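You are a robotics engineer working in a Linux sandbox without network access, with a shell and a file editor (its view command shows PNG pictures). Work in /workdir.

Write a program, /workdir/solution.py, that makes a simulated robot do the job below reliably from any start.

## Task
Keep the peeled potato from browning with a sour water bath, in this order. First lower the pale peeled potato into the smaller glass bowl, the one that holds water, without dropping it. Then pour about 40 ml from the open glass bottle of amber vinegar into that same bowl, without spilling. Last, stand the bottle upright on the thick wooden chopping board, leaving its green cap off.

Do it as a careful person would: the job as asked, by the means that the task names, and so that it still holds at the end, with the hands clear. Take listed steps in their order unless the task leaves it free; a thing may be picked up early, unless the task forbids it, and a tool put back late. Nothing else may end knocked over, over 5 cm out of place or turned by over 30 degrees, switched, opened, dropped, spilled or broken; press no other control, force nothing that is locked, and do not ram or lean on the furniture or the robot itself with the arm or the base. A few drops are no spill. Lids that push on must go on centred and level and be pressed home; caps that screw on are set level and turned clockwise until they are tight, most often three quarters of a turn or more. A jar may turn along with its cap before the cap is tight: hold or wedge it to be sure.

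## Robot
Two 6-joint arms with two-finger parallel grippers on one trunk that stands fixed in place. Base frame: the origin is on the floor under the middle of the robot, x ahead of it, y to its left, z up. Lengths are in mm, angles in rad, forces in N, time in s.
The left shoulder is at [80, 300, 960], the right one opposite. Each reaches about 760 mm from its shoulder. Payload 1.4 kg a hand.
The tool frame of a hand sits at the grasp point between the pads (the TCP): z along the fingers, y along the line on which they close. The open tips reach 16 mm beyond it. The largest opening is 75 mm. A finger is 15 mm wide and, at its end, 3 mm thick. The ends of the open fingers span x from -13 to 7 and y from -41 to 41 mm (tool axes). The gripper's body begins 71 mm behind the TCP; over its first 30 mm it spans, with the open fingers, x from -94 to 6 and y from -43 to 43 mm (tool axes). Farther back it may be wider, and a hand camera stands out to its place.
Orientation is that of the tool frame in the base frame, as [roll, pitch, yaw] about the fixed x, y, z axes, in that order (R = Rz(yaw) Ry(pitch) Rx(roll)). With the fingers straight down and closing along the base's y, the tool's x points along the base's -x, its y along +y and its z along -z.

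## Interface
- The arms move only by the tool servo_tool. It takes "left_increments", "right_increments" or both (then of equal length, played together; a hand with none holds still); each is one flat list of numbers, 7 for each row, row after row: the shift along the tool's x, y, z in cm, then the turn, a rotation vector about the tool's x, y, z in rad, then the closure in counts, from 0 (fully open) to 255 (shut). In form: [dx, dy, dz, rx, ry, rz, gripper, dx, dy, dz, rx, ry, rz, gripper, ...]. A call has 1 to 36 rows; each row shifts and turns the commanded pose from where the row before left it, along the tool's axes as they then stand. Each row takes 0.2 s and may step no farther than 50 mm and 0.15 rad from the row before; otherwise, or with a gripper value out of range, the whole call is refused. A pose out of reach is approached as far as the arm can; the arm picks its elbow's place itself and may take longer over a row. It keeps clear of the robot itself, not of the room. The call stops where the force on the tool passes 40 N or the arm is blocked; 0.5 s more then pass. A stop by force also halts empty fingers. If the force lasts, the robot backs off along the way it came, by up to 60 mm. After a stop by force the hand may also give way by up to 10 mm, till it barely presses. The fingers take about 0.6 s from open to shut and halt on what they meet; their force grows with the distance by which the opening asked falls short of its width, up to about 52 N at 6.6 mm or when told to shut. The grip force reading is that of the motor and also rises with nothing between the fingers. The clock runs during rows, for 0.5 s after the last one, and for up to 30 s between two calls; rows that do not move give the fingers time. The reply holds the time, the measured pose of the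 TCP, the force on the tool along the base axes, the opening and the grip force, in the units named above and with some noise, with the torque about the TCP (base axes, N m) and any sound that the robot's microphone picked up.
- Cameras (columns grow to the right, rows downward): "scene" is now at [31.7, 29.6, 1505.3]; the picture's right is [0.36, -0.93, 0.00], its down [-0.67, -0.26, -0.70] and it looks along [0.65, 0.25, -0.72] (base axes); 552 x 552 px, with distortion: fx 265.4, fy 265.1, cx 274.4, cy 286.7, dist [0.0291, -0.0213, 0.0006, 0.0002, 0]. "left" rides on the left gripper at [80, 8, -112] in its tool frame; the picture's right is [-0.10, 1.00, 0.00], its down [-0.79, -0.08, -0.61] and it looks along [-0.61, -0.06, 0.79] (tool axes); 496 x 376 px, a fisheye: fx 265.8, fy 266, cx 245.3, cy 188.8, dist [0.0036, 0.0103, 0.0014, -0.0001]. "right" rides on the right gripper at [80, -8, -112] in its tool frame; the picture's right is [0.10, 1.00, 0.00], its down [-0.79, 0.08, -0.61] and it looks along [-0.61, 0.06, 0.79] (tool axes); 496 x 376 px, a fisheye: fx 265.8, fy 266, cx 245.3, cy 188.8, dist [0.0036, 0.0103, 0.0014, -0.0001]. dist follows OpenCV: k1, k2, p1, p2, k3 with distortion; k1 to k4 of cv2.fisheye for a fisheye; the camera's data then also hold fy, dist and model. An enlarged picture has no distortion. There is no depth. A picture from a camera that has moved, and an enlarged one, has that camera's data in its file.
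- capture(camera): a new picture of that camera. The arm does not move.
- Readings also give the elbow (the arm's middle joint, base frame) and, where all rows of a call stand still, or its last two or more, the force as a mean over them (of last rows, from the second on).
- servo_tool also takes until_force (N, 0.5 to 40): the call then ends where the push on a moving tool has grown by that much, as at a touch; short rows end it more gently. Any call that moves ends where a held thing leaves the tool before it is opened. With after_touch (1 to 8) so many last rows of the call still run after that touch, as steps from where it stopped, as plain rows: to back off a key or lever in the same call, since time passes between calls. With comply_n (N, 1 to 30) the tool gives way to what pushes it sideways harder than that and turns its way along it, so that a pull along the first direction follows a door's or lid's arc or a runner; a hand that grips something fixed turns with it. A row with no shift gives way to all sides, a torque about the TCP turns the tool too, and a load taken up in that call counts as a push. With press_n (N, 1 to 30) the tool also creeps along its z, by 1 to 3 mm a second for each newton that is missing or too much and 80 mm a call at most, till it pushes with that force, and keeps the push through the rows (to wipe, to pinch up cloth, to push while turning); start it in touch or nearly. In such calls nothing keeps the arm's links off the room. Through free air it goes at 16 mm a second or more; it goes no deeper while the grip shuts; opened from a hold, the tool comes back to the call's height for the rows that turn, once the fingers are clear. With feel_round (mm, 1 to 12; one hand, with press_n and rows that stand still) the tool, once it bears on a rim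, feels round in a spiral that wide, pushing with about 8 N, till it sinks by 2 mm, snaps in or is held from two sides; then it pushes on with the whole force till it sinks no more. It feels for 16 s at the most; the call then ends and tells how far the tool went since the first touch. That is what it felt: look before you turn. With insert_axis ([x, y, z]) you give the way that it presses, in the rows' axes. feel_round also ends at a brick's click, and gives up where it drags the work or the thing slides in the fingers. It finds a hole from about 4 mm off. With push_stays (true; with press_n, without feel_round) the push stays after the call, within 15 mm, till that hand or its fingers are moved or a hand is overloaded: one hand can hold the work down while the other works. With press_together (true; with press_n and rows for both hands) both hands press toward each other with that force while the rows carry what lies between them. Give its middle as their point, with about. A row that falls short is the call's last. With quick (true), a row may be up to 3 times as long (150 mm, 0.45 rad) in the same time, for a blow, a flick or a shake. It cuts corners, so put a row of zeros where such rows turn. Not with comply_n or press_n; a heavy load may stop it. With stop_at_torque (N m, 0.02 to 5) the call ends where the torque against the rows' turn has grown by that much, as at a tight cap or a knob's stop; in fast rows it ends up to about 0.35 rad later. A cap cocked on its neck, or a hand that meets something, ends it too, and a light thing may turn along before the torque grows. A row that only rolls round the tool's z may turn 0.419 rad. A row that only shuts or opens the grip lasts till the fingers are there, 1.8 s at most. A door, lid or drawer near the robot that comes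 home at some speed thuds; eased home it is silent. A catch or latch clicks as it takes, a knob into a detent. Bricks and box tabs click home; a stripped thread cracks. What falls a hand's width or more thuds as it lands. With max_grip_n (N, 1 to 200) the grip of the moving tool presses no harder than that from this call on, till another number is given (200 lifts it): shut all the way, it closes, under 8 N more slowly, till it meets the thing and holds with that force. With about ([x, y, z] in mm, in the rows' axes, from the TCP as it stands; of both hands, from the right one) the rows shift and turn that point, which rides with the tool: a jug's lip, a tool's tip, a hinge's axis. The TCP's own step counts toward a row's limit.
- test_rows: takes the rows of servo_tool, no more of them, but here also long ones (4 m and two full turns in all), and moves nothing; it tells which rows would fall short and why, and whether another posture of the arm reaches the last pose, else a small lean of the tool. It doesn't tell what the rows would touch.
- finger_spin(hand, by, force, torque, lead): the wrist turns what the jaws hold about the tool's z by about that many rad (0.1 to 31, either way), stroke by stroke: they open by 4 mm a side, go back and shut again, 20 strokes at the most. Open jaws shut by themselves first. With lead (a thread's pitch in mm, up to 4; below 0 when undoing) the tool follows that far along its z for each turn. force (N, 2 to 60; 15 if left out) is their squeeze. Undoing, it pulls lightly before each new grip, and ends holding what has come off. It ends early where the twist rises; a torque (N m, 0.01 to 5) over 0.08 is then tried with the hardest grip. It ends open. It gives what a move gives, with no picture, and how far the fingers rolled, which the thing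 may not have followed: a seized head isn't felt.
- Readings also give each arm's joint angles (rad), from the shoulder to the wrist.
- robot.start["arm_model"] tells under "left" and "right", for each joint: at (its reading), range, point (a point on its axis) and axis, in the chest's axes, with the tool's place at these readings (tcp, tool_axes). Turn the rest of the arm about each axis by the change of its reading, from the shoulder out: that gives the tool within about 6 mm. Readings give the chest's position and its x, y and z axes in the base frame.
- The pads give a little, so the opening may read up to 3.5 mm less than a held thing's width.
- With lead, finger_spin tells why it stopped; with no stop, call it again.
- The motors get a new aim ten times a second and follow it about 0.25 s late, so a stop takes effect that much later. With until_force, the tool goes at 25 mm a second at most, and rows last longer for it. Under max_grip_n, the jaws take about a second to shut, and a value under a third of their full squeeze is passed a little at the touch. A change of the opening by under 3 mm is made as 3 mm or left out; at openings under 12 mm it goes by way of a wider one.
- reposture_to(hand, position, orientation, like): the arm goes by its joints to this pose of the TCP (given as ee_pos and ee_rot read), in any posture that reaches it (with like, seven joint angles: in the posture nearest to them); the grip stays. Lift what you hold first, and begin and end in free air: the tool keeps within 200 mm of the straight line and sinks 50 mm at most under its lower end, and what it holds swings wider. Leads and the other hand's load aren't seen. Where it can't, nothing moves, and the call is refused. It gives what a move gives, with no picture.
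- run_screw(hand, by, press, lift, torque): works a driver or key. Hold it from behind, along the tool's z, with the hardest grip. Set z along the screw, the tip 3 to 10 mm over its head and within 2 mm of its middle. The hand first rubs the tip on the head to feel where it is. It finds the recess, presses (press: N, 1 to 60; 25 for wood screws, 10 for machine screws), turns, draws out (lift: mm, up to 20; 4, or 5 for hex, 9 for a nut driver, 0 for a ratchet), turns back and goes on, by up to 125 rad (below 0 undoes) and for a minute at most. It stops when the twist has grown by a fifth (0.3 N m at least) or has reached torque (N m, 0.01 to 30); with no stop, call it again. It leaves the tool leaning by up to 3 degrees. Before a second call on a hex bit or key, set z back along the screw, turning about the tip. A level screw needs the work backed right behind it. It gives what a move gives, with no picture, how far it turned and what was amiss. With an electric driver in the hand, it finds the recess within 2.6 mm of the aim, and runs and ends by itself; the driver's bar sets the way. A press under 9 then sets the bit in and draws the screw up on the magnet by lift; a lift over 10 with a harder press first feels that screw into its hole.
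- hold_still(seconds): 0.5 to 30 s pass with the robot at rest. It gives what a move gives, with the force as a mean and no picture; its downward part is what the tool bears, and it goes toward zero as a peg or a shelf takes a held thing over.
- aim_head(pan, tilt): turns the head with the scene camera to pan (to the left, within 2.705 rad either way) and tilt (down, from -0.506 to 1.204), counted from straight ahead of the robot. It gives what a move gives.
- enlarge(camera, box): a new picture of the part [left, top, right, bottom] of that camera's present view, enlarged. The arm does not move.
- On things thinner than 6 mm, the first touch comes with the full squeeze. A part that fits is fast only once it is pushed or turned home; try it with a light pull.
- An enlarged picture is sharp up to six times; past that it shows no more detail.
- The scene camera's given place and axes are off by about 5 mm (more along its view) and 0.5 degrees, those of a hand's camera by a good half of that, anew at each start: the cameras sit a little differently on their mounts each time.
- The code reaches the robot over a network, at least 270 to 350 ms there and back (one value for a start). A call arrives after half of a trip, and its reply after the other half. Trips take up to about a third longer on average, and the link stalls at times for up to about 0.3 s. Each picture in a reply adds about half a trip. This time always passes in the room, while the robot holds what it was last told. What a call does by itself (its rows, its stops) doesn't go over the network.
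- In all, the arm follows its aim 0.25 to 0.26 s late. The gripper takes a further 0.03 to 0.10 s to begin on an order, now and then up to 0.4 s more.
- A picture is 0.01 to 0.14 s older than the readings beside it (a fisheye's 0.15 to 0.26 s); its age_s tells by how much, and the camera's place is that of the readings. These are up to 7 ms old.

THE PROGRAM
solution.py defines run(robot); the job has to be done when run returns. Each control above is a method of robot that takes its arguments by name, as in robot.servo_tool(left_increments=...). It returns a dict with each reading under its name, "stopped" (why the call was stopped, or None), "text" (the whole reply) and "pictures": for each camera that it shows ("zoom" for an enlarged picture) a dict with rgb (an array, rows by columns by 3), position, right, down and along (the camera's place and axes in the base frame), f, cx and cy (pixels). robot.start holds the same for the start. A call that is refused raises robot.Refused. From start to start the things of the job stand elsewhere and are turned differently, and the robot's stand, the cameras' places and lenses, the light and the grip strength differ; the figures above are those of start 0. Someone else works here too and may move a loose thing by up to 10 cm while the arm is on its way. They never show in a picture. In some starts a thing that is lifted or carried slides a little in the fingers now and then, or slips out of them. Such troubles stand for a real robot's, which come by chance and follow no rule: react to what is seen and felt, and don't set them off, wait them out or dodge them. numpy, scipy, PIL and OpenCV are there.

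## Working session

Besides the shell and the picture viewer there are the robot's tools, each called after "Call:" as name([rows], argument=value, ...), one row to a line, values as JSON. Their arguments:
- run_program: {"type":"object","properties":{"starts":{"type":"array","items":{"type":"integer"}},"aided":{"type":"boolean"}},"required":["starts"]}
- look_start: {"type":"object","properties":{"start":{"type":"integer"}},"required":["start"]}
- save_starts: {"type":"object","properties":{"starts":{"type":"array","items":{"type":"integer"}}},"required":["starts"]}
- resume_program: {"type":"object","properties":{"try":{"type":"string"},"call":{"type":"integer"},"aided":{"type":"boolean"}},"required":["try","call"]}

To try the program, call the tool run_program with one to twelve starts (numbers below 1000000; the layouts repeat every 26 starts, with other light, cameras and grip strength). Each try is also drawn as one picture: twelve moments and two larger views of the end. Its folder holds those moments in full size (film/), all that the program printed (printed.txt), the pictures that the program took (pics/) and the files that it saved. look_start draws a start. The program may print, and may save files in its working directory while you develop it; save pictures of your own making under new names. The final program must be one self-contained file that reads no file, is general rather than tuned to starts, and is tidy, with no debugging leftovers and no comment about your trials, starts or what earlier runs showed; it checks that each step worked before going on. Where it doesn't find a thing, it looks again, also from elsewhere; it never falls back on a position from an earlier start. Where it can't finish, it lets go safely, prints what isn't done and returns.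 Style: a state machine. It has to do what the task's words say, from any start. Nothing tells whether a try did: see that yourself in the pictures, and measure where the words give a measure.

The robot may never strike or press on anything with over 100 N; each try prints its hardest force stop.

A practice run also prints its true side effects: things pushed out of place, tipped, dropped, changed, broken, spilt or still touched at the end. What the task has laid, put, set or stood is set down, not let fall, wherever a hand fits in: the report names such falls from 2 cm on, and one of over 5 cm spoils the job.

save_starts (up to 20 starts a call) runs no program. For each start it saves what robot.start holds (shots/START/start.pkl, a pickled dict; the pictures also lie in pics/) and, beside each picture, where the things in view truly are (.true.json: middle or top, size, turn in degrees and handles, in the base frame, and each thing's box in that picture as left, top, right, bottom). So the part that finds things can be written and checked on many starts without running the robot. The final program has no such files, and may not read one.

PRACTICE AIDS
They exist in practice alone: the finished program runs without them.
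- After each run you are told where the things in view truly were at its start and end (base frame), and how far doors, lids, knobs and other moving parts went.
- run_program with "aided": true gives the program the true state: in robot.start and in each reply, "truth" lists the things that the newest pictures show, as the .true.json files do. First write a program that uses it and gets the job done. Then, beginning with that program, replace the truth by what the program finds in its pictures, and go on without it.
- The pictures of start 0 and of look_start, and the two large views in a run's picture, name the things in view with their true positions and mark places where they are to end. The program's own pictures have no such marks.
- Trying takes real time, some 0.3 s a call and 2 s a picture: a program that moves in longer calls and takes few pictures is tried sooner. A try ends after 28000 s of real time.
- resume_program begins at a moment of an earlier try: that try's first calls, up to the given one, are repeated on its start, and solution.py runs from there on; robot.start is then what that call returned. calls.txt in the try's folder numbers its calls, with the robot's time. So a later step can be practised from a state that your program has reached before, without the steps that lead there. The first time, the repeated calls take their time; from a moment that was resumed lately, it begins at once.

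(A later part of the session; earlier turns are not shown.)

```bash
cd /workdir && ls && ls src && cat build.sh && wc -l src/*.py && cat src/a_base.py src/dev.py
```

```text
build.sh
dbg
dv.py
ed.py
kin.py
layouts.pkl
mont.py
old
pics
runs
shots
solution.py
src
start0
t1.py
t10.py
t11.py
t12.py
t13.py
t14.py
t15.py
t16.py
t17.py
t18.py
t19.py
t2.py
t20.py
t21.py
t22.py
t23.py
t24.py
t25.py
t26.py
t27.py
t3.py
t4.py
t5.py
t6.py
t7.py
t8.py
t9.py
tab.py
a_base.py
c_things.py
d_vision.py
dev.py
e_register.py
f_plan.py
g_arm.py
x1.py
x2.py
x3.py
x4.py
y_job.py
z_x3.py
z_x4.py
z_x5.py
#!/bin/bash
cd /workdir; cat src/a_base.py src/dev.py src/[b-h]_*.py src/y_job.py "$@" > solution.py; python3 -m pyflakes solution.py 2>/dev/null | head; python3 -c "import ast;ast.parse(open('solution.py').read())"; wc -l solution.py
   253 src/a_base.py
   172 src/c_things.py
   284 src/d_vision.py
     7 src/dev.py
   105 src/e_register.py
   286 src/f_plan.py
   246 src/g_arm.py
    30 src/x1.py
    11 src/x2.py
    14 src/x3.py
    38 src/x4.py
   427 src/y_job.py
    33 src/z_x3.py
    38 src/z_x4.py
    38 src/z_x5.py
  1982 total
import copy
import math
from functools import partial

import cv2
import numpy as np
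from scipy import ndimage
from scipy.optimize import brentq, least_squares
from scipy.spatial.distance import cdist
from scipy.spatial.transform import Rotation

UP = np.array([0.0, 0.0, 1.0])
FINGERS_DOWN = np.diag([-1.0, 1.0, -1.0])
OPEN, SHUT = 0, 255
rad, deg = np.radians, np.degrees


# ---------------------------------------------------------------- geometry

def norm(v):
    return float(np.linalg.norm(v))


def unit(v):
    v = np.asarray(v, float)
    return v / np.linalg.norm(v, axis=-1, keepdims=True)


def dot(a, b):
    return (a * b).sum(-1)


def over(value, allowed):
    return np.maximum(value - allowed, 0.0)


def turn(vector):
    return Rotation.from_rotvec(np.asarray(vector, float)).as_matrix()


def turn_vector(R):
    return Rotation.from_matrix(R).as_rotvec()


def heading(azimuth):
    return np.stack([np.cos(azimuth), np.sin(azimuth), 0.0 * azimuth], -1)


def hand_axes(azimuth, lean, roll=0.0):
    """Tool axes with the fingers leaning from straight down toward an azimuth."""
    angles = np.stack(np.broadcast_arrays(azimuth, -np.asarray(lean), -np.asarray(roll)), -1)
    return Rotation.from_euler("ZYZ", angles).as_matrix() @ FINGERS_DOWN


def euler_axes(yaw, pitch, tilt):
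    """Tool axes turned from fingers-down: closing line tilted, then pitched about it, then yawed."""
    return Rotation.from_euler("ZYX", np.stack([yaw, pitch, tilt], -1)).as_matrix() @ FINGERS_DOWN


def inverse(p, R):
    return -R.T @ p, R.T


def between(a, b, step=25.0, step_turn=0.1):
    """Poses on the straight way from pose a (left out) to pose b."""
    w = turn_vector(a[1].T @ b[1])
    n = max(1, math.ceil(norm(b[0] - a[0]) / step), math.ceil(norm(w) / step_turn))
    return [(a[0] + (b[0] - a[0]) * k / n, a[1] @ turn(w * k / n)) for k in range(1, n + 1)]


def through(poses, step=25.0, step_turn=0.1):
    """Poses on the straight ways through a list of poses, the first left out."""
    return [p for a, b in zip(poses, poses[1:]) for p in between(a, b, step, step_turn)]


def stacked(poses):
    return np.array([p for p, _ in poses]), np.array([R for _, R in poses])


class View:
    """A picture with its camera's lens and place."""

    def __init__(self, picture):
        self.rgb = picture["rgb"]
        self.height, self.width = self.rgb.shape[:2]
        self.origin = np.array(picture["position"], float)
        axes = np.column_stack([picture["right"], picture["down"], picture["along"]])
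        self.axes = Rotation.from_matrix(axes).as_matrix()
        self.focal = np.array([picture["f"], picture.get("fy", picture["f"])], float)
        self.centre = np.array([picture["cx"], picture["cy"]], float)
        self.dist = np.array(picture.get("dist", np.zeros(5)), float)
        self.fisheye = picture.get("model") == "fisheye"

    def moved(self, p, R):
        view = copy.copy(self)
        view.origin, view.axes = p + R @ self.origin, R @ self.axes
        return view

    def nudged(self, shift, spin):
        """The same picture, with its camera shifted and turned in place."""
        return self.moved(self.origin + shift - turn(spin) @ self.origin, turn(spin))

    def box(self, points, margin):
        """The part of the picture, of the picture's own shape, that holds the points."""
        pixels, size = self.project(points).reshape(-1, 2), np.array([self.width, self.height])
        half = size / 2 * np.clip(((np.ptp(pixels, axis=0) + 2 * margin) / size).max(), 1 / 6, 1.0)
        middle = np.clip((pixels.min(0) + pixels.max(0)) / 2, half, size - half)
        return [int(round(v)) for v in (*(middle - half), *(middle + half))]

    def project(self, points):
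        c = (np.asarray(points, float) - self.origin) @ self.axes
        k = self.dist
        if self.fisheye:
            r = np.maximum(np.hypot(c[..., 0], c[..., 1]), 1e-9)
            t = np.arctan2(r, c[..., 2])
            t2 = np.minimum(t * t, 2.5)
            xy = c[..., :2] * (t * (1 + t2 * (k[0] + t2 * (k[1] + t2 * (k[2] + t2 * k[3])))) / r)[..., None]
        else:
            depth = np.maximum(c[..., 2], 1e-3)
            x, y = c[..., 0] / depth, c[..., 1] / depth
            r2 = np.minimum(x * x + y * y, 2.5)
            g = 1 + r2 * (k[0] + r2 * (k[1] + r2 * k[4]))
            xy = np.stack([x * g + 2 * k[2] * x * y + k[3] * (r2 + 2 * x * x),
                           y * g + k[2] * (r2 + 2 * y * y) + 2 * k[3] * x * y], -1)
        return xy * self.focal + self.centre

    def rays(self, pixels):
        pixels = np.asarray(pixels, float)
        xy = ((pixels - self.centre) / self.focal).reshape(-1, 1, 2)
        undistort = cv2.fisheye.undistortPoints if self.fisheye else cv2.undistortPoints
        xy = undistort(xy, np.eye(3), self.dist).reshape(pixels.shape)
        return unit(np.concatenate([xy, np.ones(xy.shape[:-1] + (1,))], -1)) @ self.axes.T

    def on_level(self, pixels, z):
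        d = self.rays(pixels)
        return self.origin + d * ((z - self.origin[2]) / d[..., 2])[..., None]

    def shows(self, pixels, margin=0):
        return ((pixels >= margin) & (pixels <= np.array([self.width, self.height]) - 1 - margin)).all(-1)


def sample(image, pixels):
    """The image's values at any array of pixel places."""
    flat = np.asarray(pixels, np.float32).reshape(-1, 2)
    count = len(flat)
    grid = np.resize(flat, (-(-count // 1024), 1024, 2))
    values = cv2.remap(image, grid, None, cv2.INTER_LINEAR, borderMode=cv2.BORDER_REPLICATE)
    return values.reshape((-1,) + image.shape[2:])[:count].reshape(pixels.shape[:-1] + image.shape[2:])


# ---------------------------------------------------------------- arms

class Kinematics:
    """One arm in closed form: a turning base, three parallel joints, a side swing and a roll."""

    def __init__(self, model, chest):
        used = [i for i, axis in enumerate(model["axis"]) if norm(axis) > 0.5]
        axis = unit(np.array(model["axis"])[used])
        point = np.array(model["point"])[used] + chest
        R = Rotation.from_matrix(np.array(model["tool_axes"]).T).as_matrix()
        wrist = point[5] + axis[5] * ((point[4] - point[5]) @ axis[5])
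        self.wrist_in_tool = R.T @ (wrist - np.array(model["tcp"]) - chest)
        normal = axis[1]
        out = np.cross(normal, UP)
        links = np.array([point[2] - point[1], point[3] - point[2], wrist - point[3]])
        self.base = np.append(point[0][:2], point[1][2])
        self.offset = (point[1] - point[0]) @ out
        self.lengths = np.linalg.norm(links, axis=1)
        slopes = np.arctan2(links @ out, links[:, 2]) % (2 * np.pi)
        slopes[0] = math.atan2(links[0] @ out, links[0][2])
        signs = np.sign([axis[0][2], 1, 1, 1, np.cross(axis[4], R[:, 2]) @ normal, axis[5] @ R[:, 2]])
        travel = (np.array(model["range"])[used].T - np.array(model["at"])[used]) * signs
        self.low, self.high = np.sort(self._angles(math.atan2(out[1], out[0]), slopes, normal, R) + travel, axis=0)
        self.low[2], self.high[2] = max(self.low[2], 0.1), min(self.high[2], np.pi)

    @staticmethod
    def _angles(azimuth, slopes, normal, R):
        swing = np.arcsin(np.clip(dot(R[..., 2], normal), -1, 1))
        roll = np.arctan2(dot(R[..., 0], normal), dot(R[..., 1], normal))
        return np.stack([azimuth, slopes[0], slopes[1] - slopes[0], slopes[2] - slopes[1], swing, roll], -1)

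    def angles(self, p, R):
        """Joint angles for tool poses. Out of reach, the elbow's angle turns negative."""
        upper, fore, last = self.lengths
        wrist = p + R @ self.wrist_in_tool - self.base
        azimuth = np.arctan2(wrist[..., 1], wrist[..., 0])
        out = heading(azimuth)
        last_slope = np.arctan2(dot(R[..., 2], out), R[..., 2, 2]) % (2 * np.pi)
        ahead = dot(wrist, out) - self.offset - last * np.sin(last_slope)
        above = wrist[..., 2] - last * np.cos(last_slope)
        cosine = (ahead ** 2 + above ** 2 - upper ** 2 - fore ** 2) / (2 * upper * fore)
        bend = np.arccos(np.clip(cosine, -1, 1)) - np.maximum(cosine - 1, 0)
        slope = np.arctan2(ahead, above) - np.arctan2(fore * np.sin(bend), upper + fore * np.cos(bend))
        return self._angles(azimuth, (slope, slope + bend, last_slope), np.cross(UP, out), R)

    def chain(self, angles):
        """For joint angles: a point on each joint's axis, these axes, and the tool's pose."""
        out = heading(angles[..., 0])
        normal = np.cross(UP, out)
        slopes = np.cumsum(angles[..., 1:4], -1)[..., None]
        links = out[..., None, :] * np.sin(slopes) + UP * np.cos(slopes)
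        points = [self.base + 0 * out, self.base + self.offset * out]
        for k in range(3):
            points.append(points[-1] + self.lengths[k] * links[..., k, :])
        last, swing, roll = links[..., 2, :], angles[..., 4:5], angles[..., 5:6]
        z, y = last * np.cos(swing) + normal * np.sin(swing), normal * np.cos(swing) - last * np.sin(swing)
        x = np.cross(y, z)
        R = np.stack([x * np.cos(roll) + y * np.sin(roll), y * np.cos(roll) - x * np.sin(roll), z], -1)
        axes = [UP + 0 * out, normal, normal, normal, np.cross(last, normal), z]
        return np.stack(points + points[-1:], -2), np.stack(axes, -2), (points[-1] - R @ self.wrist_in_tool, R)

    def twists(self, p, R):
        """How each joint, and a shift of the whole arm, moves (upper rows) and turns (lower rows) the tool."""
        points, axes, _ = self.chain(self.angles(p, R))
        return np.block([[np.cross(axes, p - points).T, np.eye(3)], [axes.T, np.zeros((3, 3))]])


class Offsets:
    """Kalman estimate of how far an arm truly is from its readings: an offset at each joint and at its foot."""

    def __init__(self, kinematics):
        self.kinematics = kinematics
        self.values = np.zeros(9)
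        self.covariance = np.diag([0.03] * 6 + [8.0] * 3) ** 2
        self.joints = None

    def true_pose(self, p, R):
        error = self.kinematics.twists(p, R) @ self.values
        return p + error[:3], turn(error[3:]) @ R

    def read_pose(self, p, R):
        read = (p, R)
        for _ in range(3):
            error = self.kinematics.twists(*read) @ self.values
            read = (p - error[:3], turn(-error[3:]) @ R)
        return read

    def room(self, angles):
        """How far true joint angles stay from the joints' ends, and the elbow from being nearly straight."""
        read = angles - self.values[:6]
        return np.minimum(read - self.kinematics.low - [0, 0, 0.2, 0, 0, 0], self.kinematics.high - read).min(-1)

    def learn(self, read, point, shift, spin, information):
        """Take in that a point riding with the hand truly lies shifted, and the hand turned, by so much more."""
        joints = self.kinematics.angles(*read)
        if self.joints is not None:
            drift = min(norm(joints - self.joints), 1.5) + 0.05
            self.covariance = self.covariance + drift * np.diag([0.006] * 6 + [2.0] * 3) ** 2
        self.joints = joints
        twists = self.kinematics.twists(*read)
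        twists[:3] += np.cross(twists[3:].T, point - self.true_pose(*read)[0]).T
        self.covariance = np.linalg.inv(np.linalg.inv(self.covariance) + twists.T @ information @ twists)
        self.values = self.values + self.covariance @ twists.T @ information @ np.append(shift, spin)
import pickle  # DEV
np.set_printoptions(precision=1, suppress=True, linewidth=220)  # DEV
def log(*a):  # DEV
    with open('log.txt', 'a') as f: print(*[round(float(x), 3) if isinstance(x, (float, np.floating)) else x for x in a], file=f)  # DEV
def keep(name, data):  # DEV
    keep.n = getattr(keep, 'n', 0) + 1  # DEV
    with open('k%03d_%s.pkl' % (keep.n, name), 'wb') as f: pickle.dump(data, f)  # DEV
```

```bash
cd /workdir && cat src/g_arm.py
```

```text
# ---------------------------------------------------------------- the robot

class Setback(Exception):
    """A step did not work as planned."""


def required(plan, what):
    if plan is None:
        raise Setback(f"no {what} was found")
    return plan


class Arm:
    """One arm: where it truly is, moves given as poses in the base frame, and its camera."""

    ROW_TIME, MOST_ROWS = 0.2, 30
    STIFFNESS = np.array([80.0, 80.0, 80.0, 10.0, 10.0, 10.0])  # N m / rad
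    FRICTION = np.array([0.003, 0.009, 0.006, 0.005, 0.004, 0.005])  # rad by which a joint trails its command
    LOAD_FRICTION = np.array([0.0, 0.0007, 0.001, 0.0011, 0.0, 0.0])  # and more for each newton it bears

    def __init__(self, robot, side, scene):
        self.robot, self.side, self.scene = robot, side, scene
        self.outward = 1.0 if side == "left" else -1.0
        self.kinematics = Kinematics(robot.start["arm_model"][side], np.array(robot.start["chest position"]))
        self.offsets = Offsets(self.kinematics)
        self.planner = Planner(self.offsets, scene)
        self.grip, self.held, self.weight, self.mount = OPEN, None, 0.0, None
        self.rest = (np.array([265.0, 480.0 * self.outward, 1060.0]), hand_axes(0.6 * self.outward, 0.3))
        self.way_out = []
        self.read(robot.start)
        self.restart(np.zeros(6))
        self.camera = View(robot.start["pictures"][side]).moved(*inverse(*self.reading))

    def read(self, reply):
        self.reading = (np.array(reply[self.side + "_ee_pos"], float),
                        Rotation.from_euler("xyz", reply[self.side + "_ee_rot"]).as_matrix())
        self.wrench = np.append(np.array(reply[self.side + "_contact_force"]) / 1000.0, reply[self.side + "_moment"])
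        self.opening, self.clock = reply[self.side + "_gripper_width"], reply["time_s"]
        self.reply = reply  # DEV

    @property
    def pose(self):
        return self.offsets.true_pose(*self.reading)

    def balls(self):
        return np.vstack([hand_balls(self.opening)] + ([self.held.balls()] if self.held else []))

    def hides(self, view):
        """Mask of the pixels of another camera's picture that this arm may cover."""
        mask = np.zeros((view.height, view.width), np.uint8)
        for point, radius in zip(*self.planner.body(self.planner.angles(*self.pose), self.balls())):
            depth = (point - view.origin) @ view.axes[:, 2]
            if depth > 100.0:
                cv2.circle(mask, np.clip(view.project(point), -5000, 5000).astype(int).tolist(),
                           int((radius + 8.0) * view.focal[0] / depth), 1, -1)
        return mask > 0

    def lost_hold(self):
        return self.held is not None and self.opening < 20.0

    def restart(self, wrench):
        """Count the next rows from where the arm is read to be, and from the command that its motors' wrench tells."""
        self.held = None if self.lost_hold() else self.held
        self.weight = self.held.WEIGHT if self.held else 0.0
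        self.target, self.course, self.trim = self.kinematics.angles(*self.reading), np.zeros(6), np.zeros(6)
        self.command = self.kinematics.chain(self.target - wrench @ self.kinematics.twists(*self.reading)[:, :6] / self.STIFFNESS)[2]

    @property
    def aim(self):
        return self.offsets.true_pose(*self.kinematics.chain(self.target)[2])

    def needed_command(self):
        """The pose to command so that the soft joints come to rest at their targets, under the load they bear."""
        points, axes, (p, R) = self.kinematics.chain(self.target)
        load = p + R @ self.held.centre if self.held else p
        sag = dot(axes, np.cross(load - points, -self.weight * UP)) / 1000.0 / self.STIFFNESS
        angles = self.target - sag + self.course * (self.FRICTION + max(self.weight, 0.0) * self.LOAD_FRICTION) + self.trim
        return self.kinematics.chain(np.clip(angles, self.kinematics.low, self.kinematics.high))[2]

    def play(self, poses, weight=None, **options):
        """A row for each pose, while the borne weight (N) changes evenly to the one given."""
        commands = []
        weights = np.linspace(self.weight, self.weight if weight is None else weight, len(poses) + 1)[1:]
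        for k, (pose, self.weight) in enumerate(zip(poses, weights), 1):
            angles = self.kinematics.angles(*self.offsets.read_pose(*pose))
            self.target, self.course = angles, np.clip(self.course + (angles - self.target) / 0.008, -1.0, 1.0)
            commands += between(commands[-1] if commands else self.command, self.needed_command(), 45.0, 0.14)
            if k == len(poses) or len(commands) >= self.MOST_ROWS:
                self.send(commands + self.easing(commands[-1]), **options)
                commands = []
        log('  move', self.side[0], len(poses), self.pose[0], 'err', self.pose[0] - poses[-1][0], deg(turn_vector(self.pose[1] @ poses[-1][1].T)), 'w', self.opening, 't', self.reply['time_s'], 'lead %.0f %.2f' % (norm(self.command[0] - self.reading[0]), norm(turn_vector(self.command[1].T @ self.reading[1]))), 'sync', 1000 * (self.kinematics.angles(*self.reading) - self.wrench @ self.kinematics.twists(*self.reading)[:, :6] / self.STIFFNESS - self.kinematics.angles(*self.command)), *[l for l in self.reply['text'].split('\n') if 'sound' in l or 'hear' in l])  # DEV
        with open('joints.txt', 'a') as f: print(self.outward, len(poses), self.weight, *self.target, *self.kinematics.angles(*self.reading), *self.kinematics.angles(*self.command), *self.course, *self.trim, file=f)  # DEV

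    def easing(self, command):
        """Last commands for a heavily loaded arm: at rest its friction bears part of the load, so the lead can shrink."""
        if norm(command[0] - self.kinematics.chain(self.target)[2][0]) < 64.0:
            return []
        self.course[1:4] = 0.6
        return [command, self.needed_command()]

    def send(self, commands, **options):
        rows = [[*(R0.T @ (p1 - p0) / 10.0), *turn_vector(R0.T @ R1), self.grip]
                for (p0, R0), (p1, R1) in zip([self.command] + commands, commands)]
        reply = self.robot.servo_tool(**{self.side + "_increments": np.ravel(rows).tolist()}, **options)
        self.command = commands[-1]
        self.read(reply)
        if reply["stopped"] or "out of reach" in reply["text"] or self.lost_hold(): log(' | '.join(l for l in reply['text'].split('\n') if not l.startswith(('chest', 'left_', 'right_')))[:700], reply['stopped'])  # DEV
        if self.lost_hold():
            raise Setback(f"the {self.side} hand lost its hold")
        if reply["stopped"] or "out of reach" in reply["text"]:
            raise Setback(f"the {self.side} arm was stopped")

    def glide(self, waypoints, speed=160.0, spin=0.55, **options):
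        """Through the waypoints at the given pace (mm/s, rad/s), easing in and out."""
        dense = [self.aim] + through([self.aim] + list(waypoints), 4.0, 0.02)
        p, R = stacked(dense)
        turns = turn_vector(R[:-1].transpose(0, 2, 1) @ R[1:])
        steps = np.maximum(np.linalg.norm(np.diff(p, axis=0), axis=1) / speed, np.linalg.norm(turns, axis=1) / spin)
        clock = np.append(0.0, np.cumsum(steps + 1e-9))
        count = math.ceil(clock[-1] / self.ROW_TIME)
        count += 2 if count > 1 else 0
        pace = np.minimum(np.minimum(np.arange(1, count + 1), np.arange(count, 0, -1)), 3)
        places = np.interp(np.cumsum(pace) / pace.sum() * clock[-1], clock, np.arange(len(dense)))
        poses = []
        for place in places:
            k = min(int(place), len(dense) - 2)
            poses.append((p[k] + (p[k + 1] - p[k]) * (place - k), R[k] @ turn(turns[k] * (place - k))))
        self.play(poses, **options)

    def miss(self):
        """How far the hand is from its aim: in mm, and a turn as the way it makes at a hand's length."""
        (p, R), (aim, axes) = self.pose, self.aim
        return max(norm(p - aim), 120.0 * norm(turn_vector(R.T @ axes)))

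    def go(self, waypoints, within=3.0, **pace):
        """Glide, then trim the command until the last pose is read as reached. A hand that meets something stops trying."""
        self.glide(waypoints, **pace)
        before, trim = 45.0, self.trim
        for _ in range(4):
            miss = self.miss()
            if miss <= within or miss > max(0.85 * before, 10.0):
                break
            before, self.trim = miss, self.trim + 0.6 * (self.target - self.kinematics.angles(*self.reading))
            self.play([waypoints[-1]] * 2)
        if self.miss() > within + 12.0:
            raise Setback(f"the {self.side} arm fell short")
        if self.miss() > max(within, 8.0):
            self.trim = trim

    def travel(self, goal, within=4.0, **pace):
        """Go by a route that keeps clear of the scene, and keeps a held bottle upright."""
        upright = self.held.axis if isinstance(self.held, Bottle) else None
        route = required(self.planner.route(self.aim, goal, self.balls(), upright=upright), f"free way for the {self.side} arm")
        self.way_out = []
        self.go(route, within, **pace)

    def set_grip(self, closure, rows=5, **options):
        self.grip = closure
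        self.play([self.aim] * rows, **options)

    def take(self, thing, force, lift):
        """Close on a thing that lies between the fingers, check its width, take up its weight and lift it."""
        self.set_grip(SHUT, 7, max_grip_n=force)
        log('grip', self.opening, self.reply[self.side + '_finger_force'])  # DEV
        if not thing.WIDTHS[0] < self.opening < thing.WIDTHS[1]:
            raise Setback(f"the {self.side} hand missed its grasp")
        self.held, self.way_out = thing.moved(*inverse(*self.pose)), lift
        self.play([self.aim] * 8, thing.WEIGHT)
        self.go(lift, 15.0, speed=60.0)
        self.way_out = []

    def set_down(self, pose, way_out, closure=OPEN):
        """Lower what is held from just above a pose till it is borne, and let go. Gives it as it then stands."""
        p, R = pose
        self.glide([(p - 3.0 * UP, R)], speed=25.0)
        self.play([self.aim] * 12, -2.0)
        rise = self.pose[0][2] - p[2]
        log('borne at', rise)  # DEV
        if not -22.0 < rise < 45.0:
            raise Setback(f"the {self.side} hand found no footing for its load")
        self.play([(p + rise * UP, R)] * 4, 0.0)
        thing, self.held, self.way_out = self.held.moved(*self.pose), None, way_out
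        self.set_grip(closure)
        return thing

    def back_out(self):
        """Leave a tight place by the way that was noted for it; else raise what is held a little."""
        p, R = self.aim
        way = self.way_out or ([(p + 40.0 * UP - 20.0 * unit((p - self.kinematics.base) * [1, 1, 0]), R)] if self.held else [])
        if way:
            self.glide(way, speed=70.0)
        self.way_out = []

    def withdraw(self):
        """Take the empty hand to rest beside the table."""
        self.back_out()
        self.grip = OPEN
        if norm(self.aim[0] - self.rest[0]) > 50.0:
            self.travel(self.rest, 20.0)

    def look(self, at=None):
        """The hand camera's picture, truly placed; enlarged round the points that are given."""
        if at is None:
            view = View(self.robot.capture(camera=self.side)["pictures"][self.side])
            R = view.axes @ self.camera.axes.T
            self.reading = (view.origin - R @ self.camera.origin, R)
        else:
            box = self.camera.nudged(self.mount, np.zeros(3)).moved(*self.pose).box(at, 16)
            view = View(self.robot.enlarge(camera=self.side, box=box)["pictures"]["zoom"])
        view = view.moved(*inverse(*self.reading))
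        if self.mount is None:
            self.mount = mount_shift(view)
        view = view.nudged(self.mount, np.zeros(3)).moved(*self.pose)
        keep(self.side, dict(view=vars(view), pose=self.pose, reading=self.reading, held=self.held and vars(self.held)))  # DEV
        return view

    def locate(self):
        """Look, and learn from the board's grain where the hand truly is. Gives the picture, and whether that worked."""
        view = self.look()
        error = locate_camera(view, self.scene)
        if error:
            in_hand = view.moved(*inverse(*self.pose))
            self.offsets.learn(self.reading, view.origin, *error)
            view = in_hand.moved(*self.pose)
        return view, error is not None


class Head:
    """The head camera."""

    def __init__(self, robot):
        self.robot, self.aimed, self.view = robot, None, None

    def aim(self, pan, tilt):
        if self.aimed != (pan, tilt):
            self.robot.aim_head(pan=pan, tilt=tilt)
            self.aimed = (pan, tilt)
        self.view = View(self.robot.capture(camera="scene")["pictures"]["scene"])
        keep('head', dict(view=vars(self.view)))  # DEV

    def zoom(self, points):
        view = View(self.robot.enlarge(camera="scene", box=self.view.box(points, 4))["pictures"]["zoom"])
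        keep('zoom', dict(view=vars(view)))  # DEV
        return view
```

```bash
cd /workdir && cat src/y_job.py
```

```text
# ---------------------------------------------------------------- the job

class Job:
    """A state machine: each state does one step, checks it, and returns the next state."""

    HEAD_AIMS = ((0.1, 0.75), (0.3, 0.8), (-0.15, 0.75), (0.1, 0.55), (0.1, 0.95))
    SHOWINGS = ((rad(38.0), -0.05), (rad(50.0), -0.25), (rad(30.0), 0.1))  # the bottle's tilt and azimuth
    MOST_STEPS, MOST_SETBACKS, MOST_SIPS, MOST_RELAYS = 150, 12, 14, 5

    def __init__(self, robot):
        self.robot, self.scene, self.head, self.dose = robot, Scene(), Head(robot), Dose()
        self.left, self.right = Arm(robot, "left", self.scene), Arm(robot, "right", self.scene)
        self.soaking = self.standing = self.retried = False
        self.setbacks = self.sips = self.showings = self.relays = 0
        self.tipped = self.shown = self.sighted = None

    def run(self):
        state = self.clear_view
        for _ in range(self.MOST_STEPS):
            log('STATE', state.__name__)  # DEV
            try:
                state = state()
            except (Setback, self.robot.Refused) as trouble:
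                print("Setback:", trouble)
                log('SETBACK', trouble)  # DEV
                self.setbacks += 1
                state = self.recover if self.setbacks < self.MOST_SETBACKS else self.give_up
            if state is None:
                break
        else:
            self.give_up()
        self.report()

    # -- looking

    def find_board_and_bowl(self):
        scene, head = self.scene, self.head
        board = find_board(head.view)
        overview = board and head.zoom(level_grid(board.centre, 235.0, 470.0))
        board = board and refine_board(overview, board)
        if not board:
            return False
        bowl, seen = find_bowl(overview, board.centre, 170.0, np.zeros(overview.rgb.shape[:2], bool))
        if seen > BOWL_SEEN:
            scene.board, scene.bowl, scene.overview = board, bowl, overview
        return seen > BOWL_SEEN

    def find_potato(self, zoom):
        """Look for the potato on the board, then beside it, with a camera that enlarges round given points."""
        board = self.scene.board
        for place in (board.centre, board.centre - 340.0 * board.axes[:, 1]):
            potato, seen = PotatoFinder(zoom(level_grid(place, 235.0, 470.0)), board).search(place, 300.0)
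            if seen > POTATO_SEEN:
                return potato
        return None

    def find_bottle(self, zoom, last):
        """Look for the standing bottle where it was last seen, then beside the board, then on it."""
        board = self.scene.board
        for place in ([last.foot] if last else []) + [board.centre - 340.0 * board.axes[:, 1], board.centre]:
            view = zoom([level_grid(place * [1, 1, 0] + z * UP, 190.0, 380.0) for z in (TABLE_TOP, 1170.0)])
            bottle = BottleFinder(view).search(board.put(level_grid(place, 260.0, 2.0).reshape(-1, 3)))[0]
            bottle, ring, outline = BottleFinder(zoom(bottle.hull())).fit(bottle, 2.0, 0.01)
            log('bottle', bottle.foot, deg(bottle.tilt), ring, outline)  # DEV
            if ring > RING_SEEN and outline > OUTLINE_SEEN:
                return Bottle(board.put(bottle.at(120.0)))
        return None

    def find_loose_things(self, zoom, last_bottle=None):
        """Look for the potato and the bottle, as far as they are still missing. Are both known now?"""
        scene = self.scene
        if not self.soaking:
            scene.potato = scene.potato or self.find_potato(zoom)
            if scene.potato and norm((scene.potato.centre - scene.bowl.foot)[:2]) < BOWL_FOOT_RADIUS - 15.0:
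                self.soaking, scene.potato = True, None
        scene.bottle = scene.bottle or self.find_bottle(zoom, last_bottle)
        scene.open_wood = (~covered(scene.overview, scene.things(), 4)).astype(np.float32)
        return bool(scene.bottle and (self.soaking or scene.potato))

    def bowl_stays(self):
        """Look past the arms at the bowl, and note where it is. Is that where it was?"""
        scene = self.scene
        view = self.head.zoom(level_grid(scene.bowl.rim, 190.0, 380.0))
        hidden = self.left.hides(view) | self.right.hides(view)
        if find_bowl(view, scene.bowl.foot, 3.0, hidden, share=0.3)[1] > BOWL_SEEN:
            return True
        bowl, seen = find_bowl(view, scene.bowl.foot, 115.0, hidden)
        if seen < BOWL_SEEN:
            raise Setback("the bowl is not to be seen")
        log('BOWL MOVED', bowl.foot - scene.bowl.foot)  # DEV
        scene.bowl = bowl
        return False

    def calibrate(self, arm):
        """Learn where the arm truly is, from a view of the board taken well clear of everything."""
        arm.travel(required(arm.planner.board_view(arm.camera), "view of the board"), 10.0)
        if not arm.locate()[1]:
            raise Setback(f"the {arm.side} hand's camera did not recognise the board")

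    def sight_potato(self, arm):
        """Check from the hand that the potato still lies there. Gives how far it lies off along the closing line."""
        view, expected = arm.locate()[0], self.scene.potato
        potato, seen = PotatoFinder(view, self.scene.board, own_fingers(view, arm)).search(expected.centre, 60.0)
        shift, closing = potato.centre - expected.centre, unit(arm.pose[1][:, 1] * [1, 1, 0])
        log('potato at', shift, shift @ closing, deg(potato.yaw - expected.yaw) % 180)  # DEV
        askew = abs(math.sin(potato.yaw - expected.yaw))
        if seen < 0.5 * POTATO_SEEN or norm(shift) > 35.0 or abs(shift @ closing) > 12.0 or askew > 0.35:
            raise Setback("the potato is not where it was")
        return closing * (shift @ closing)

    def sight_bottle(self, arm, near):
        """Fit the standing bottle in the hand's picture: that tells its place, and the hand's height and tilt."""
        scene, view = self.scene, arm.look()
        leeway = (2.0, 0.008, 0.3) if near else (8.0, 0.025, 0.7)
        bottle, ring, outline = BottleFinder(view, own_fingers(view, arm)).fit(scene.bottle, *leeway)
        log('sight', bottle.at(100) - scene.bottle.at(100), deg(bottle.axis[:2]), ring, outline)  # DEV
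        if outline < OUTLINE_SEEN or not near and ring < 0.7 * RING_SEEN:
            raise Setback("the bottle is not where it was")
        in_hand = bottle.moved(*inverse(*arm.pose))
        if not near:
            arm.offsets.learn(arm.reading, bottle.at(100.0), (scene.bottle.foot - bottle.foot) * UP,
                              np.cross(bottle.axis, UP), np.diag([0.0, 0.0, 1 / 3.0, 1 / 0.015, 1 / 0.015, 0.0]) ** 2)
        scene.bottle = Bottle(scene.board.put(in_hand.moved(*arm.pose).at(100.0)))

    # -- handling

    def lift_potato(self, arm):
        scene = self.scene
        self.calibrate(arm)
        before, near, (p, R), lifted = required(arm.planner.potato_grasp(), "grasp of the potato")
        arm.travel(before)
        shift = self.sight_potato(arm)
        arm.way_out = [before]
        arm.go([(near[0] + shift, R)], speed=80.0)
        shift = self.sight_potato(arm)
        arm.go([(p + shift, R)], speed=60.0)
        potato, scene.potato, self.retried = scene.potato.moved(shift, np.eye(3)), None, False
        arm.take(potato, 30.0, [lifted])

    def lay_potato(self, arm, above, lying):
        arm.way_out = [above]
        arm.go([(lying[0] + 20.0 * UP, lying[1])], 4.0, speed=60.0)
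        arm.look()  # DEV
        potato = arm.set_down(lying, [above], closure=12)
        arm.look()  # DEV
        arm.back_out()
        return potato

    def lay_potato_on_board(self, arm):
        """Lay the held potato where the left hand takes it easily: clear of the bowl, lengthwise to the shoulder."""
        board, bowl = self.scene.board, self.scene.bowl

        def unfit(centre, lengthwise):
            way = (centre - self.left.kinematics.base) * [1, 1, 0]
            return ((over(board.outside(centre), -50.0) / 10.0) ** 2 + (over(85.0, bowl.distance(centre + 60.0 * UP)) / 10.0) ** 2
                    + (over(np.linalg.norm(way, axis=-1), 540.0) / 30.0) ** 2
                    + (over(np.abs(np.cross(unit(way), lengthwise)[..., 2]), 0.5) / 0.1) ** 2)

        above, lying = required(arm.planner.potato_release(arm.held, board.centre, 200.0, unfit), "place for the potato")
        arm.travel(above, speed=120.0)
        arm.locate()
        self.scene.potato = self.lay_potato(arm, above, lying)
        arm.withdraw()

    def lift_bottle(self, arm):
        scene = self.scene
        self.calibrate(arm)
        standoff = beside(scene.bottle, *required(arm.planner.bottle_grasp(), "grasp of the bottle"), *STANDOFF)
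        arm.travel(standoff, 6.0)
        self.sight_bottle(arm, near=False)
        grasp = required(arm.planner.bottle_grasp(), "grasp of the bottle")
        arm.way_out = [standoff]
        arm.go([beside(scene.bottle, *grasp, NEAR_BOTTLE)], speed=80.0)
        self.sight_bottle(arm, near=True)
        arm.way_out = [beside(scene.bottle, *grasp, NEAR_BOTTLE), standoff]
        arm.go([beside(scene.bottle, *grasp)], speed=50.0)
        arm.look()  # DEV
        self.retried = False
        arm.take(scene.bottle, 200.0, [beside(scene.bottle, *grasp, *off) for off in BOTTLE_LIFT[:2]])
        bottle, scene.bottle = scene.bottle, None
        arm.look()  # DEV
        if arm is self.left:
            arm.glide([beside(bottle, *grasp, *BOTTLE_LIFT[2])], speed=100.0)

    def stand_bottle(self, arm, on_board):
        """Stand the held bottle on the board, or else beside it within the left arm's easy reach."""
        board, bowl = self.scene.board, self.scene.bowl

        def unfit(foot):
            if on_board:
                return (over(board.outside(foot), -80.0) / 10.0) ** 2 + (over(100.0, bowl.distance(foot + BOWL_HEIGHT * UP)) / 15.0) ** 2
            reach = np.linalg.norm((foot - self.left.kinematics.base)[..., :2], axis=-1)
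            return (over(110.0, board.outside(foot)) / 15.0) ** 2 + (over(reach, 560.0) / 25.0) ** 2

        (p, R), *way_out = required(arm.planner.bottle_stand(arm.held, unfit), "place for the bottle")
        arm.travel((p + 50.0 * UP, R), 6.0, speed=110.0)
        arm.way_out = [(p + 50.0 * UP, R)]
        arm.go([(p + 25.0 * UP, R)], speed=40.0)
        self.scene.bottle = Bottle(board.put(arm.set_down((p, R), way_out).foot))
        arm.look()  # DEV
        arm.withdraw()

    def steady_arms(self):
        """After a setback: find out where the arms are and what they hold, and get a held thing out of any tight place."""
        reply = self.robot.hold_still(seconds=0.8)
        for arm in (self.left, self.right):
            arm.read(reply)
            arm.restart(arm.wrench)
        for arm in (self.left, self.right):
            if arm.held:
                self.scene.bottle = None if isinstance(arm.held, Bottle) else self.scene.bottle
                arm.back_out()

    # -- states

    def clear_view(self):
        for arm in (self.left, self.right):
            p = arm.pose[0]
            raised = [(p + [-10.0, 0.0, 140.0], FINGERS_DOWN)] if p[2] < 1000.0 else []
            bend = (np.array([290.0, 400.0 * arm.outward, 1045.0]), hand_axes(0.3 * arm.outward, 0.2))
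            arm.glide(raised + ([bend] if abs(p[1]) < 400.0 else []) + [arm.rest])
        return self.survey

    def survey(self):
        """Find everything anew with the head camera, turning it as long as something is missing."""
        scene, last_bottle, board_found = self.scene, self.scene.bottle, False
        scene.potato = scene.bottle = None
        for aim in np.roll(self.HEAD_AIMS, -(self.setbacks // 3), axis=0).tolist():
            self.head.aim(*aim)
            if self.find_board_and_bowl():
                board_found = True
                if self.find_loose_things(self.head.zoom, last_bottle):
                    return self.choose_step
        if not board_found:
            raise Setback("the board with the bowl was not found")
        return self.search_by_hand

    def search_by_hand(self):
        """Look for what the head camera cannot see from the hands' places."""
        board = self.scene.board
        for arm, aside in ((self.left, 100.0), (self.right, 300.0)):
            self.calibrate(arm)
            arm.travel(required(arm.planner.lookout(arm.camera, board.centre - aside * board.axes[:, 1] + 50.0 * UP), "lookout"), 10.0)
            found = self.find_loose_things(arm.look)
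            arm.withdraw()
            if found:
                return self.choose_step
        raise Setback(f"the {'potato' if self.scene.bottle else 'bottle'} was not found")

    def choose_step(self):
        """Go on with the first step that is not done. Only the left arm reaches the bowl; the right one may help it."""
        self.standing = self.scene.board.outside(self.scene.bottle.foot) < -BOTTLE_RADIUS
        if self.soaking and self.dose.done() and self.standing:
            return None
        grasp, pick, relay = ((Planner.bottle_grasp, self.pick_bottle, self.relay_bottle) if self.soaking
                              else (Planner.potato_grasp, self.pick_potato, self.relay_potato))
        for most in (Planner.EASY, Planner.FAIR, Planner.HARD):
            if grasp(self.left.planner, most):
                return pick
            if self.relays < self.MOST_RELAYS and grasp(self.right.planner, most):
                return relay
        raise Setback(f"no hand reaches the {'bottle' if self.soaking else 'potato'}")

    def relay_potato(self):
        self.lift_potato(self.right)
        self.relays += 1
        self.lay_potato_on_board(self.right)
        return self.survey

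    def pick_potato(self):
        self.lift_potato(self.left)
        return self.lower_potato

    def lower_potato(self):
        arm, floor = self.left, self.scene.bowl.foot + BOWL_FLOOR * UP

        def unfit(centre, _):
            return (((centre - floor)[..., :2] / 14.0) ** 2).sum(-1)

        above, lying = required(arm.planner.potato_release(arm.held, floor, 16.0, unfit), "way into the bowl")
        arm.travel(above, speed=120.0)
        arm.locate()
        if not self.bowl_stays():
            return self.lower_potato
        self.lay_potato(arm, above, lying)
        arm.withdraw()
        return self.survey

    def relay_bottle(self):
        self.lift_bottle(self.right)
        self.relays += 1
        self.stand_bottle(self.right, on_board=False)
        return self.survey

    def pick_bottle(self):
        if self.right.mount is None:
            self.calibrate(self.right)
            self.right.withdraw()
        self.lift_bottle(self.left)
        return self.put_bottle_down if self.dose.done() else self.approach_bowl

    def approach_bowl(self):
        """Carry the bottle beside the bowl, and set the right hand's camera to watch its liquid."""
        arm, eye = self.left, self.right
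        eye.withdraw()
        self.tipped = required(arm.planner.pour(arm.held, rad([30.0, 55.0, 75.0, 92.0])), "way to pour")
        p, R = self.tipped(0.0)
        arm.travel((p + 45.0 * UP, R), 15.0, speed=120.0)
        if not self.bowl_stays():
            return self.approach_bowl
        self.shown = required(arm.planner.bottle_show(arm.held, *self.SHOWINGS[self.showings % 3]), "way to show the bottle")
        arm.travel(self.shown, 6.0, speed=110.0)
        eye.planner.reserved = [arm.planner.body(arm.planner.angles(*pose), arm.balls())
                                for pose in (self.shown, self.tipped(rad(45.0)), self.tipped(rad(85.0)))]
        eye.travel(required(eye.planner.watch(eye.camera, arm.held.moved(*self.shown), self.shown), "view of the bottle"), 6.0)
        self.sighted = None
        return self.measure

    def measure(self):
        """Read the volume in the bottle off the liquid's line."""
        arm = self.left
        view = self.right.look(arm.held.moved(*arm.pose).hull())
        keep('holder', dict(pose=arm.pose, held=vars(arm.held), opening=arm.opening))  # DEV
        finder = BottleFinder(view)
        if self.sighted is None:
            self.sighted = finder.fit(arm.held.moved(*arm.pose), 12.0, 0.035, 0.5)[0].moved(*inverse(*arm.pose))
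            log('first sighting', self.sighted.at(90) - arm.held.at(90), deg(np.cross(arm.held.axis, self.sighted.axis)))  # DEV
        bottle, ring, outline = finder.fit(self.sighted.moved(*arm.pose), 6.0, 0.03, 0.03)
        level, seen = find_level(view, bottle)
        volume = liquid_volume(level, bottle.tilt)
        now = bottle.moved(*inverse(*arm.pose))
        log('MEASURE', 'slid', now.at(90) - self.sighted.at(90), deg(np.cross(self.sighted.axis, now.axis)), ring, outline, 'tilt', deg(bottle.tilt), 'level', level, seen, 'V', volume)  # DEV
        if ring < RING_SEEN or seen < LEVEL_SEEN or not self.dose.plausible(volume):
            self.showings += 1
            if self.showings % 3 == 0:
                raise Setback("the vinegar's level is not to be seen")
            return self.approach_bowl
        arm.held = Bottle(arm.held.foot + now.foot - self.sighted.foot, arm.held.axis + now.axis - self.sighted.axis)
        self.sighted = now
        self.dose.note(volume)
        log('POURED', self.dose.poured, 'tilt error', deg(self.dose.tilt_error))  # DEV
        if self.dose.done():
            return self.leave_bowl
        return self.sip if self.sips < self.MOST_SIPS else self.give_up

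    def sip(self):
        """Tip the bottle over the bowl for a few seconds, and show it again."""
        arm, dose = self.left, self.dose
        if not self.bowl_stays():
            return self.approach_bowl
        tilt, dry = dose.next_tilt(), rad(55.0)
        ready = tilt - rad(7.0)

        def tipping(first, last):
            return [self.tipped(t) for t in np.linspace(first, last, 5)[1:]]

        arm.travel(self.tipped(dry), 15.0, speed=110.0)
        arm.way_out = [self.tipped(dry)]
        arm.go(tipping(dry, ready), 4.0, spin=0.25)
        lag = ready - arm.held.moved(*arm.pose).tilt
        self.sips += 1
        dose.last_sip = (tilt, dose.USUAL_TIME)
        arm.glide(tipping(ready, tilt + lag), spin=0.12)
        reached, began = arm.held.moved(*arm.pose).tilt, arm.clock
        rows = round((dose.time_for(reached) - dose.LEAST_TIME - 0.9) / arm.ROW_TIME)
        if rows > 0:
            arm.play([arm.aim] * rows)
        dose.last_sip = ((reached + arm.held.moved(*arm.pose).tilt) / 2, dose.LEAST_TIME + arm.clock - began)
        log('SIP want', dose.next_amount(), 'tilt', deg(tilt), 'reached', deg(reached), deg(dose.last_sip[0]), 'for', dose.last_sip[1], 'lip', arm.held.moved(*arm.pose).at(233) - self.scene.bowl.rim)  # DEV
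        arm.glide(tipping(tilt, dry), spin=0.5)
        arm.travel(self.shown, 6.0, speed=110.0)
        return self.measure

    def leave_bowl(self):
        self.right.withdraw()
        self.right.planner.reserved = []
        self.bowl_stays()
        return self.put_bottle_down

    def put_bottle_down(self):
        self.stand_bottle(self.left, on_board=True)
        return self.survey

    def recover(self):
        """Try once more with what the left hand still holds; else begin anew with empty hands."""
        self.steady_arms()
        if not self.left.held or self.retried:
            return self.clear_hands
        self.retried = True
        if isinstance(self.left.held, Potato):
            return self.lower_potato
        return self.leave_bowl if self.dose.done() else self.approach_bowl

    def clear_hands(self):
        """Set down what the hands still hold, and draw them back."""
        for arm in (self.right, self.left):
            if isinstance(arm.held, Bottle):
                self.stand_bottle(arm, on_board=self.dose.done() and arm is self.left)
            elif arm.held:
                self.lay_potato_on_board(arm)
            elif self.scene.board:
                if arm.grip != OPEN:
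                    arm.set_grip(OPEN)
                arm.withdraw()
            arm.planner.reserved = []
        return self.survey if self.scene.board else self.clear_view

    def give_up(self):
        for _ in range(3):
            try:
                self.steady_arms()
                self.clear_hands()
                break
            except (Setback, self.robot.Refused) as trouble:
                print("The hands could not be cleared:", trouble)

    def report(self):
        steps = (("lowering the potato into the water", self.soaking), ("pouring the vinegar", self.dose.done()),
                 ("standing the bottle on the board", self.standing))
        undone = [name for name, done in steps if not done]
        print("Not done: " + "; ".join(undone) if undone else "Done", f"({self.dose.poured:.0f} ml poured).")


def run(robot):
    Job(robot).run()
```

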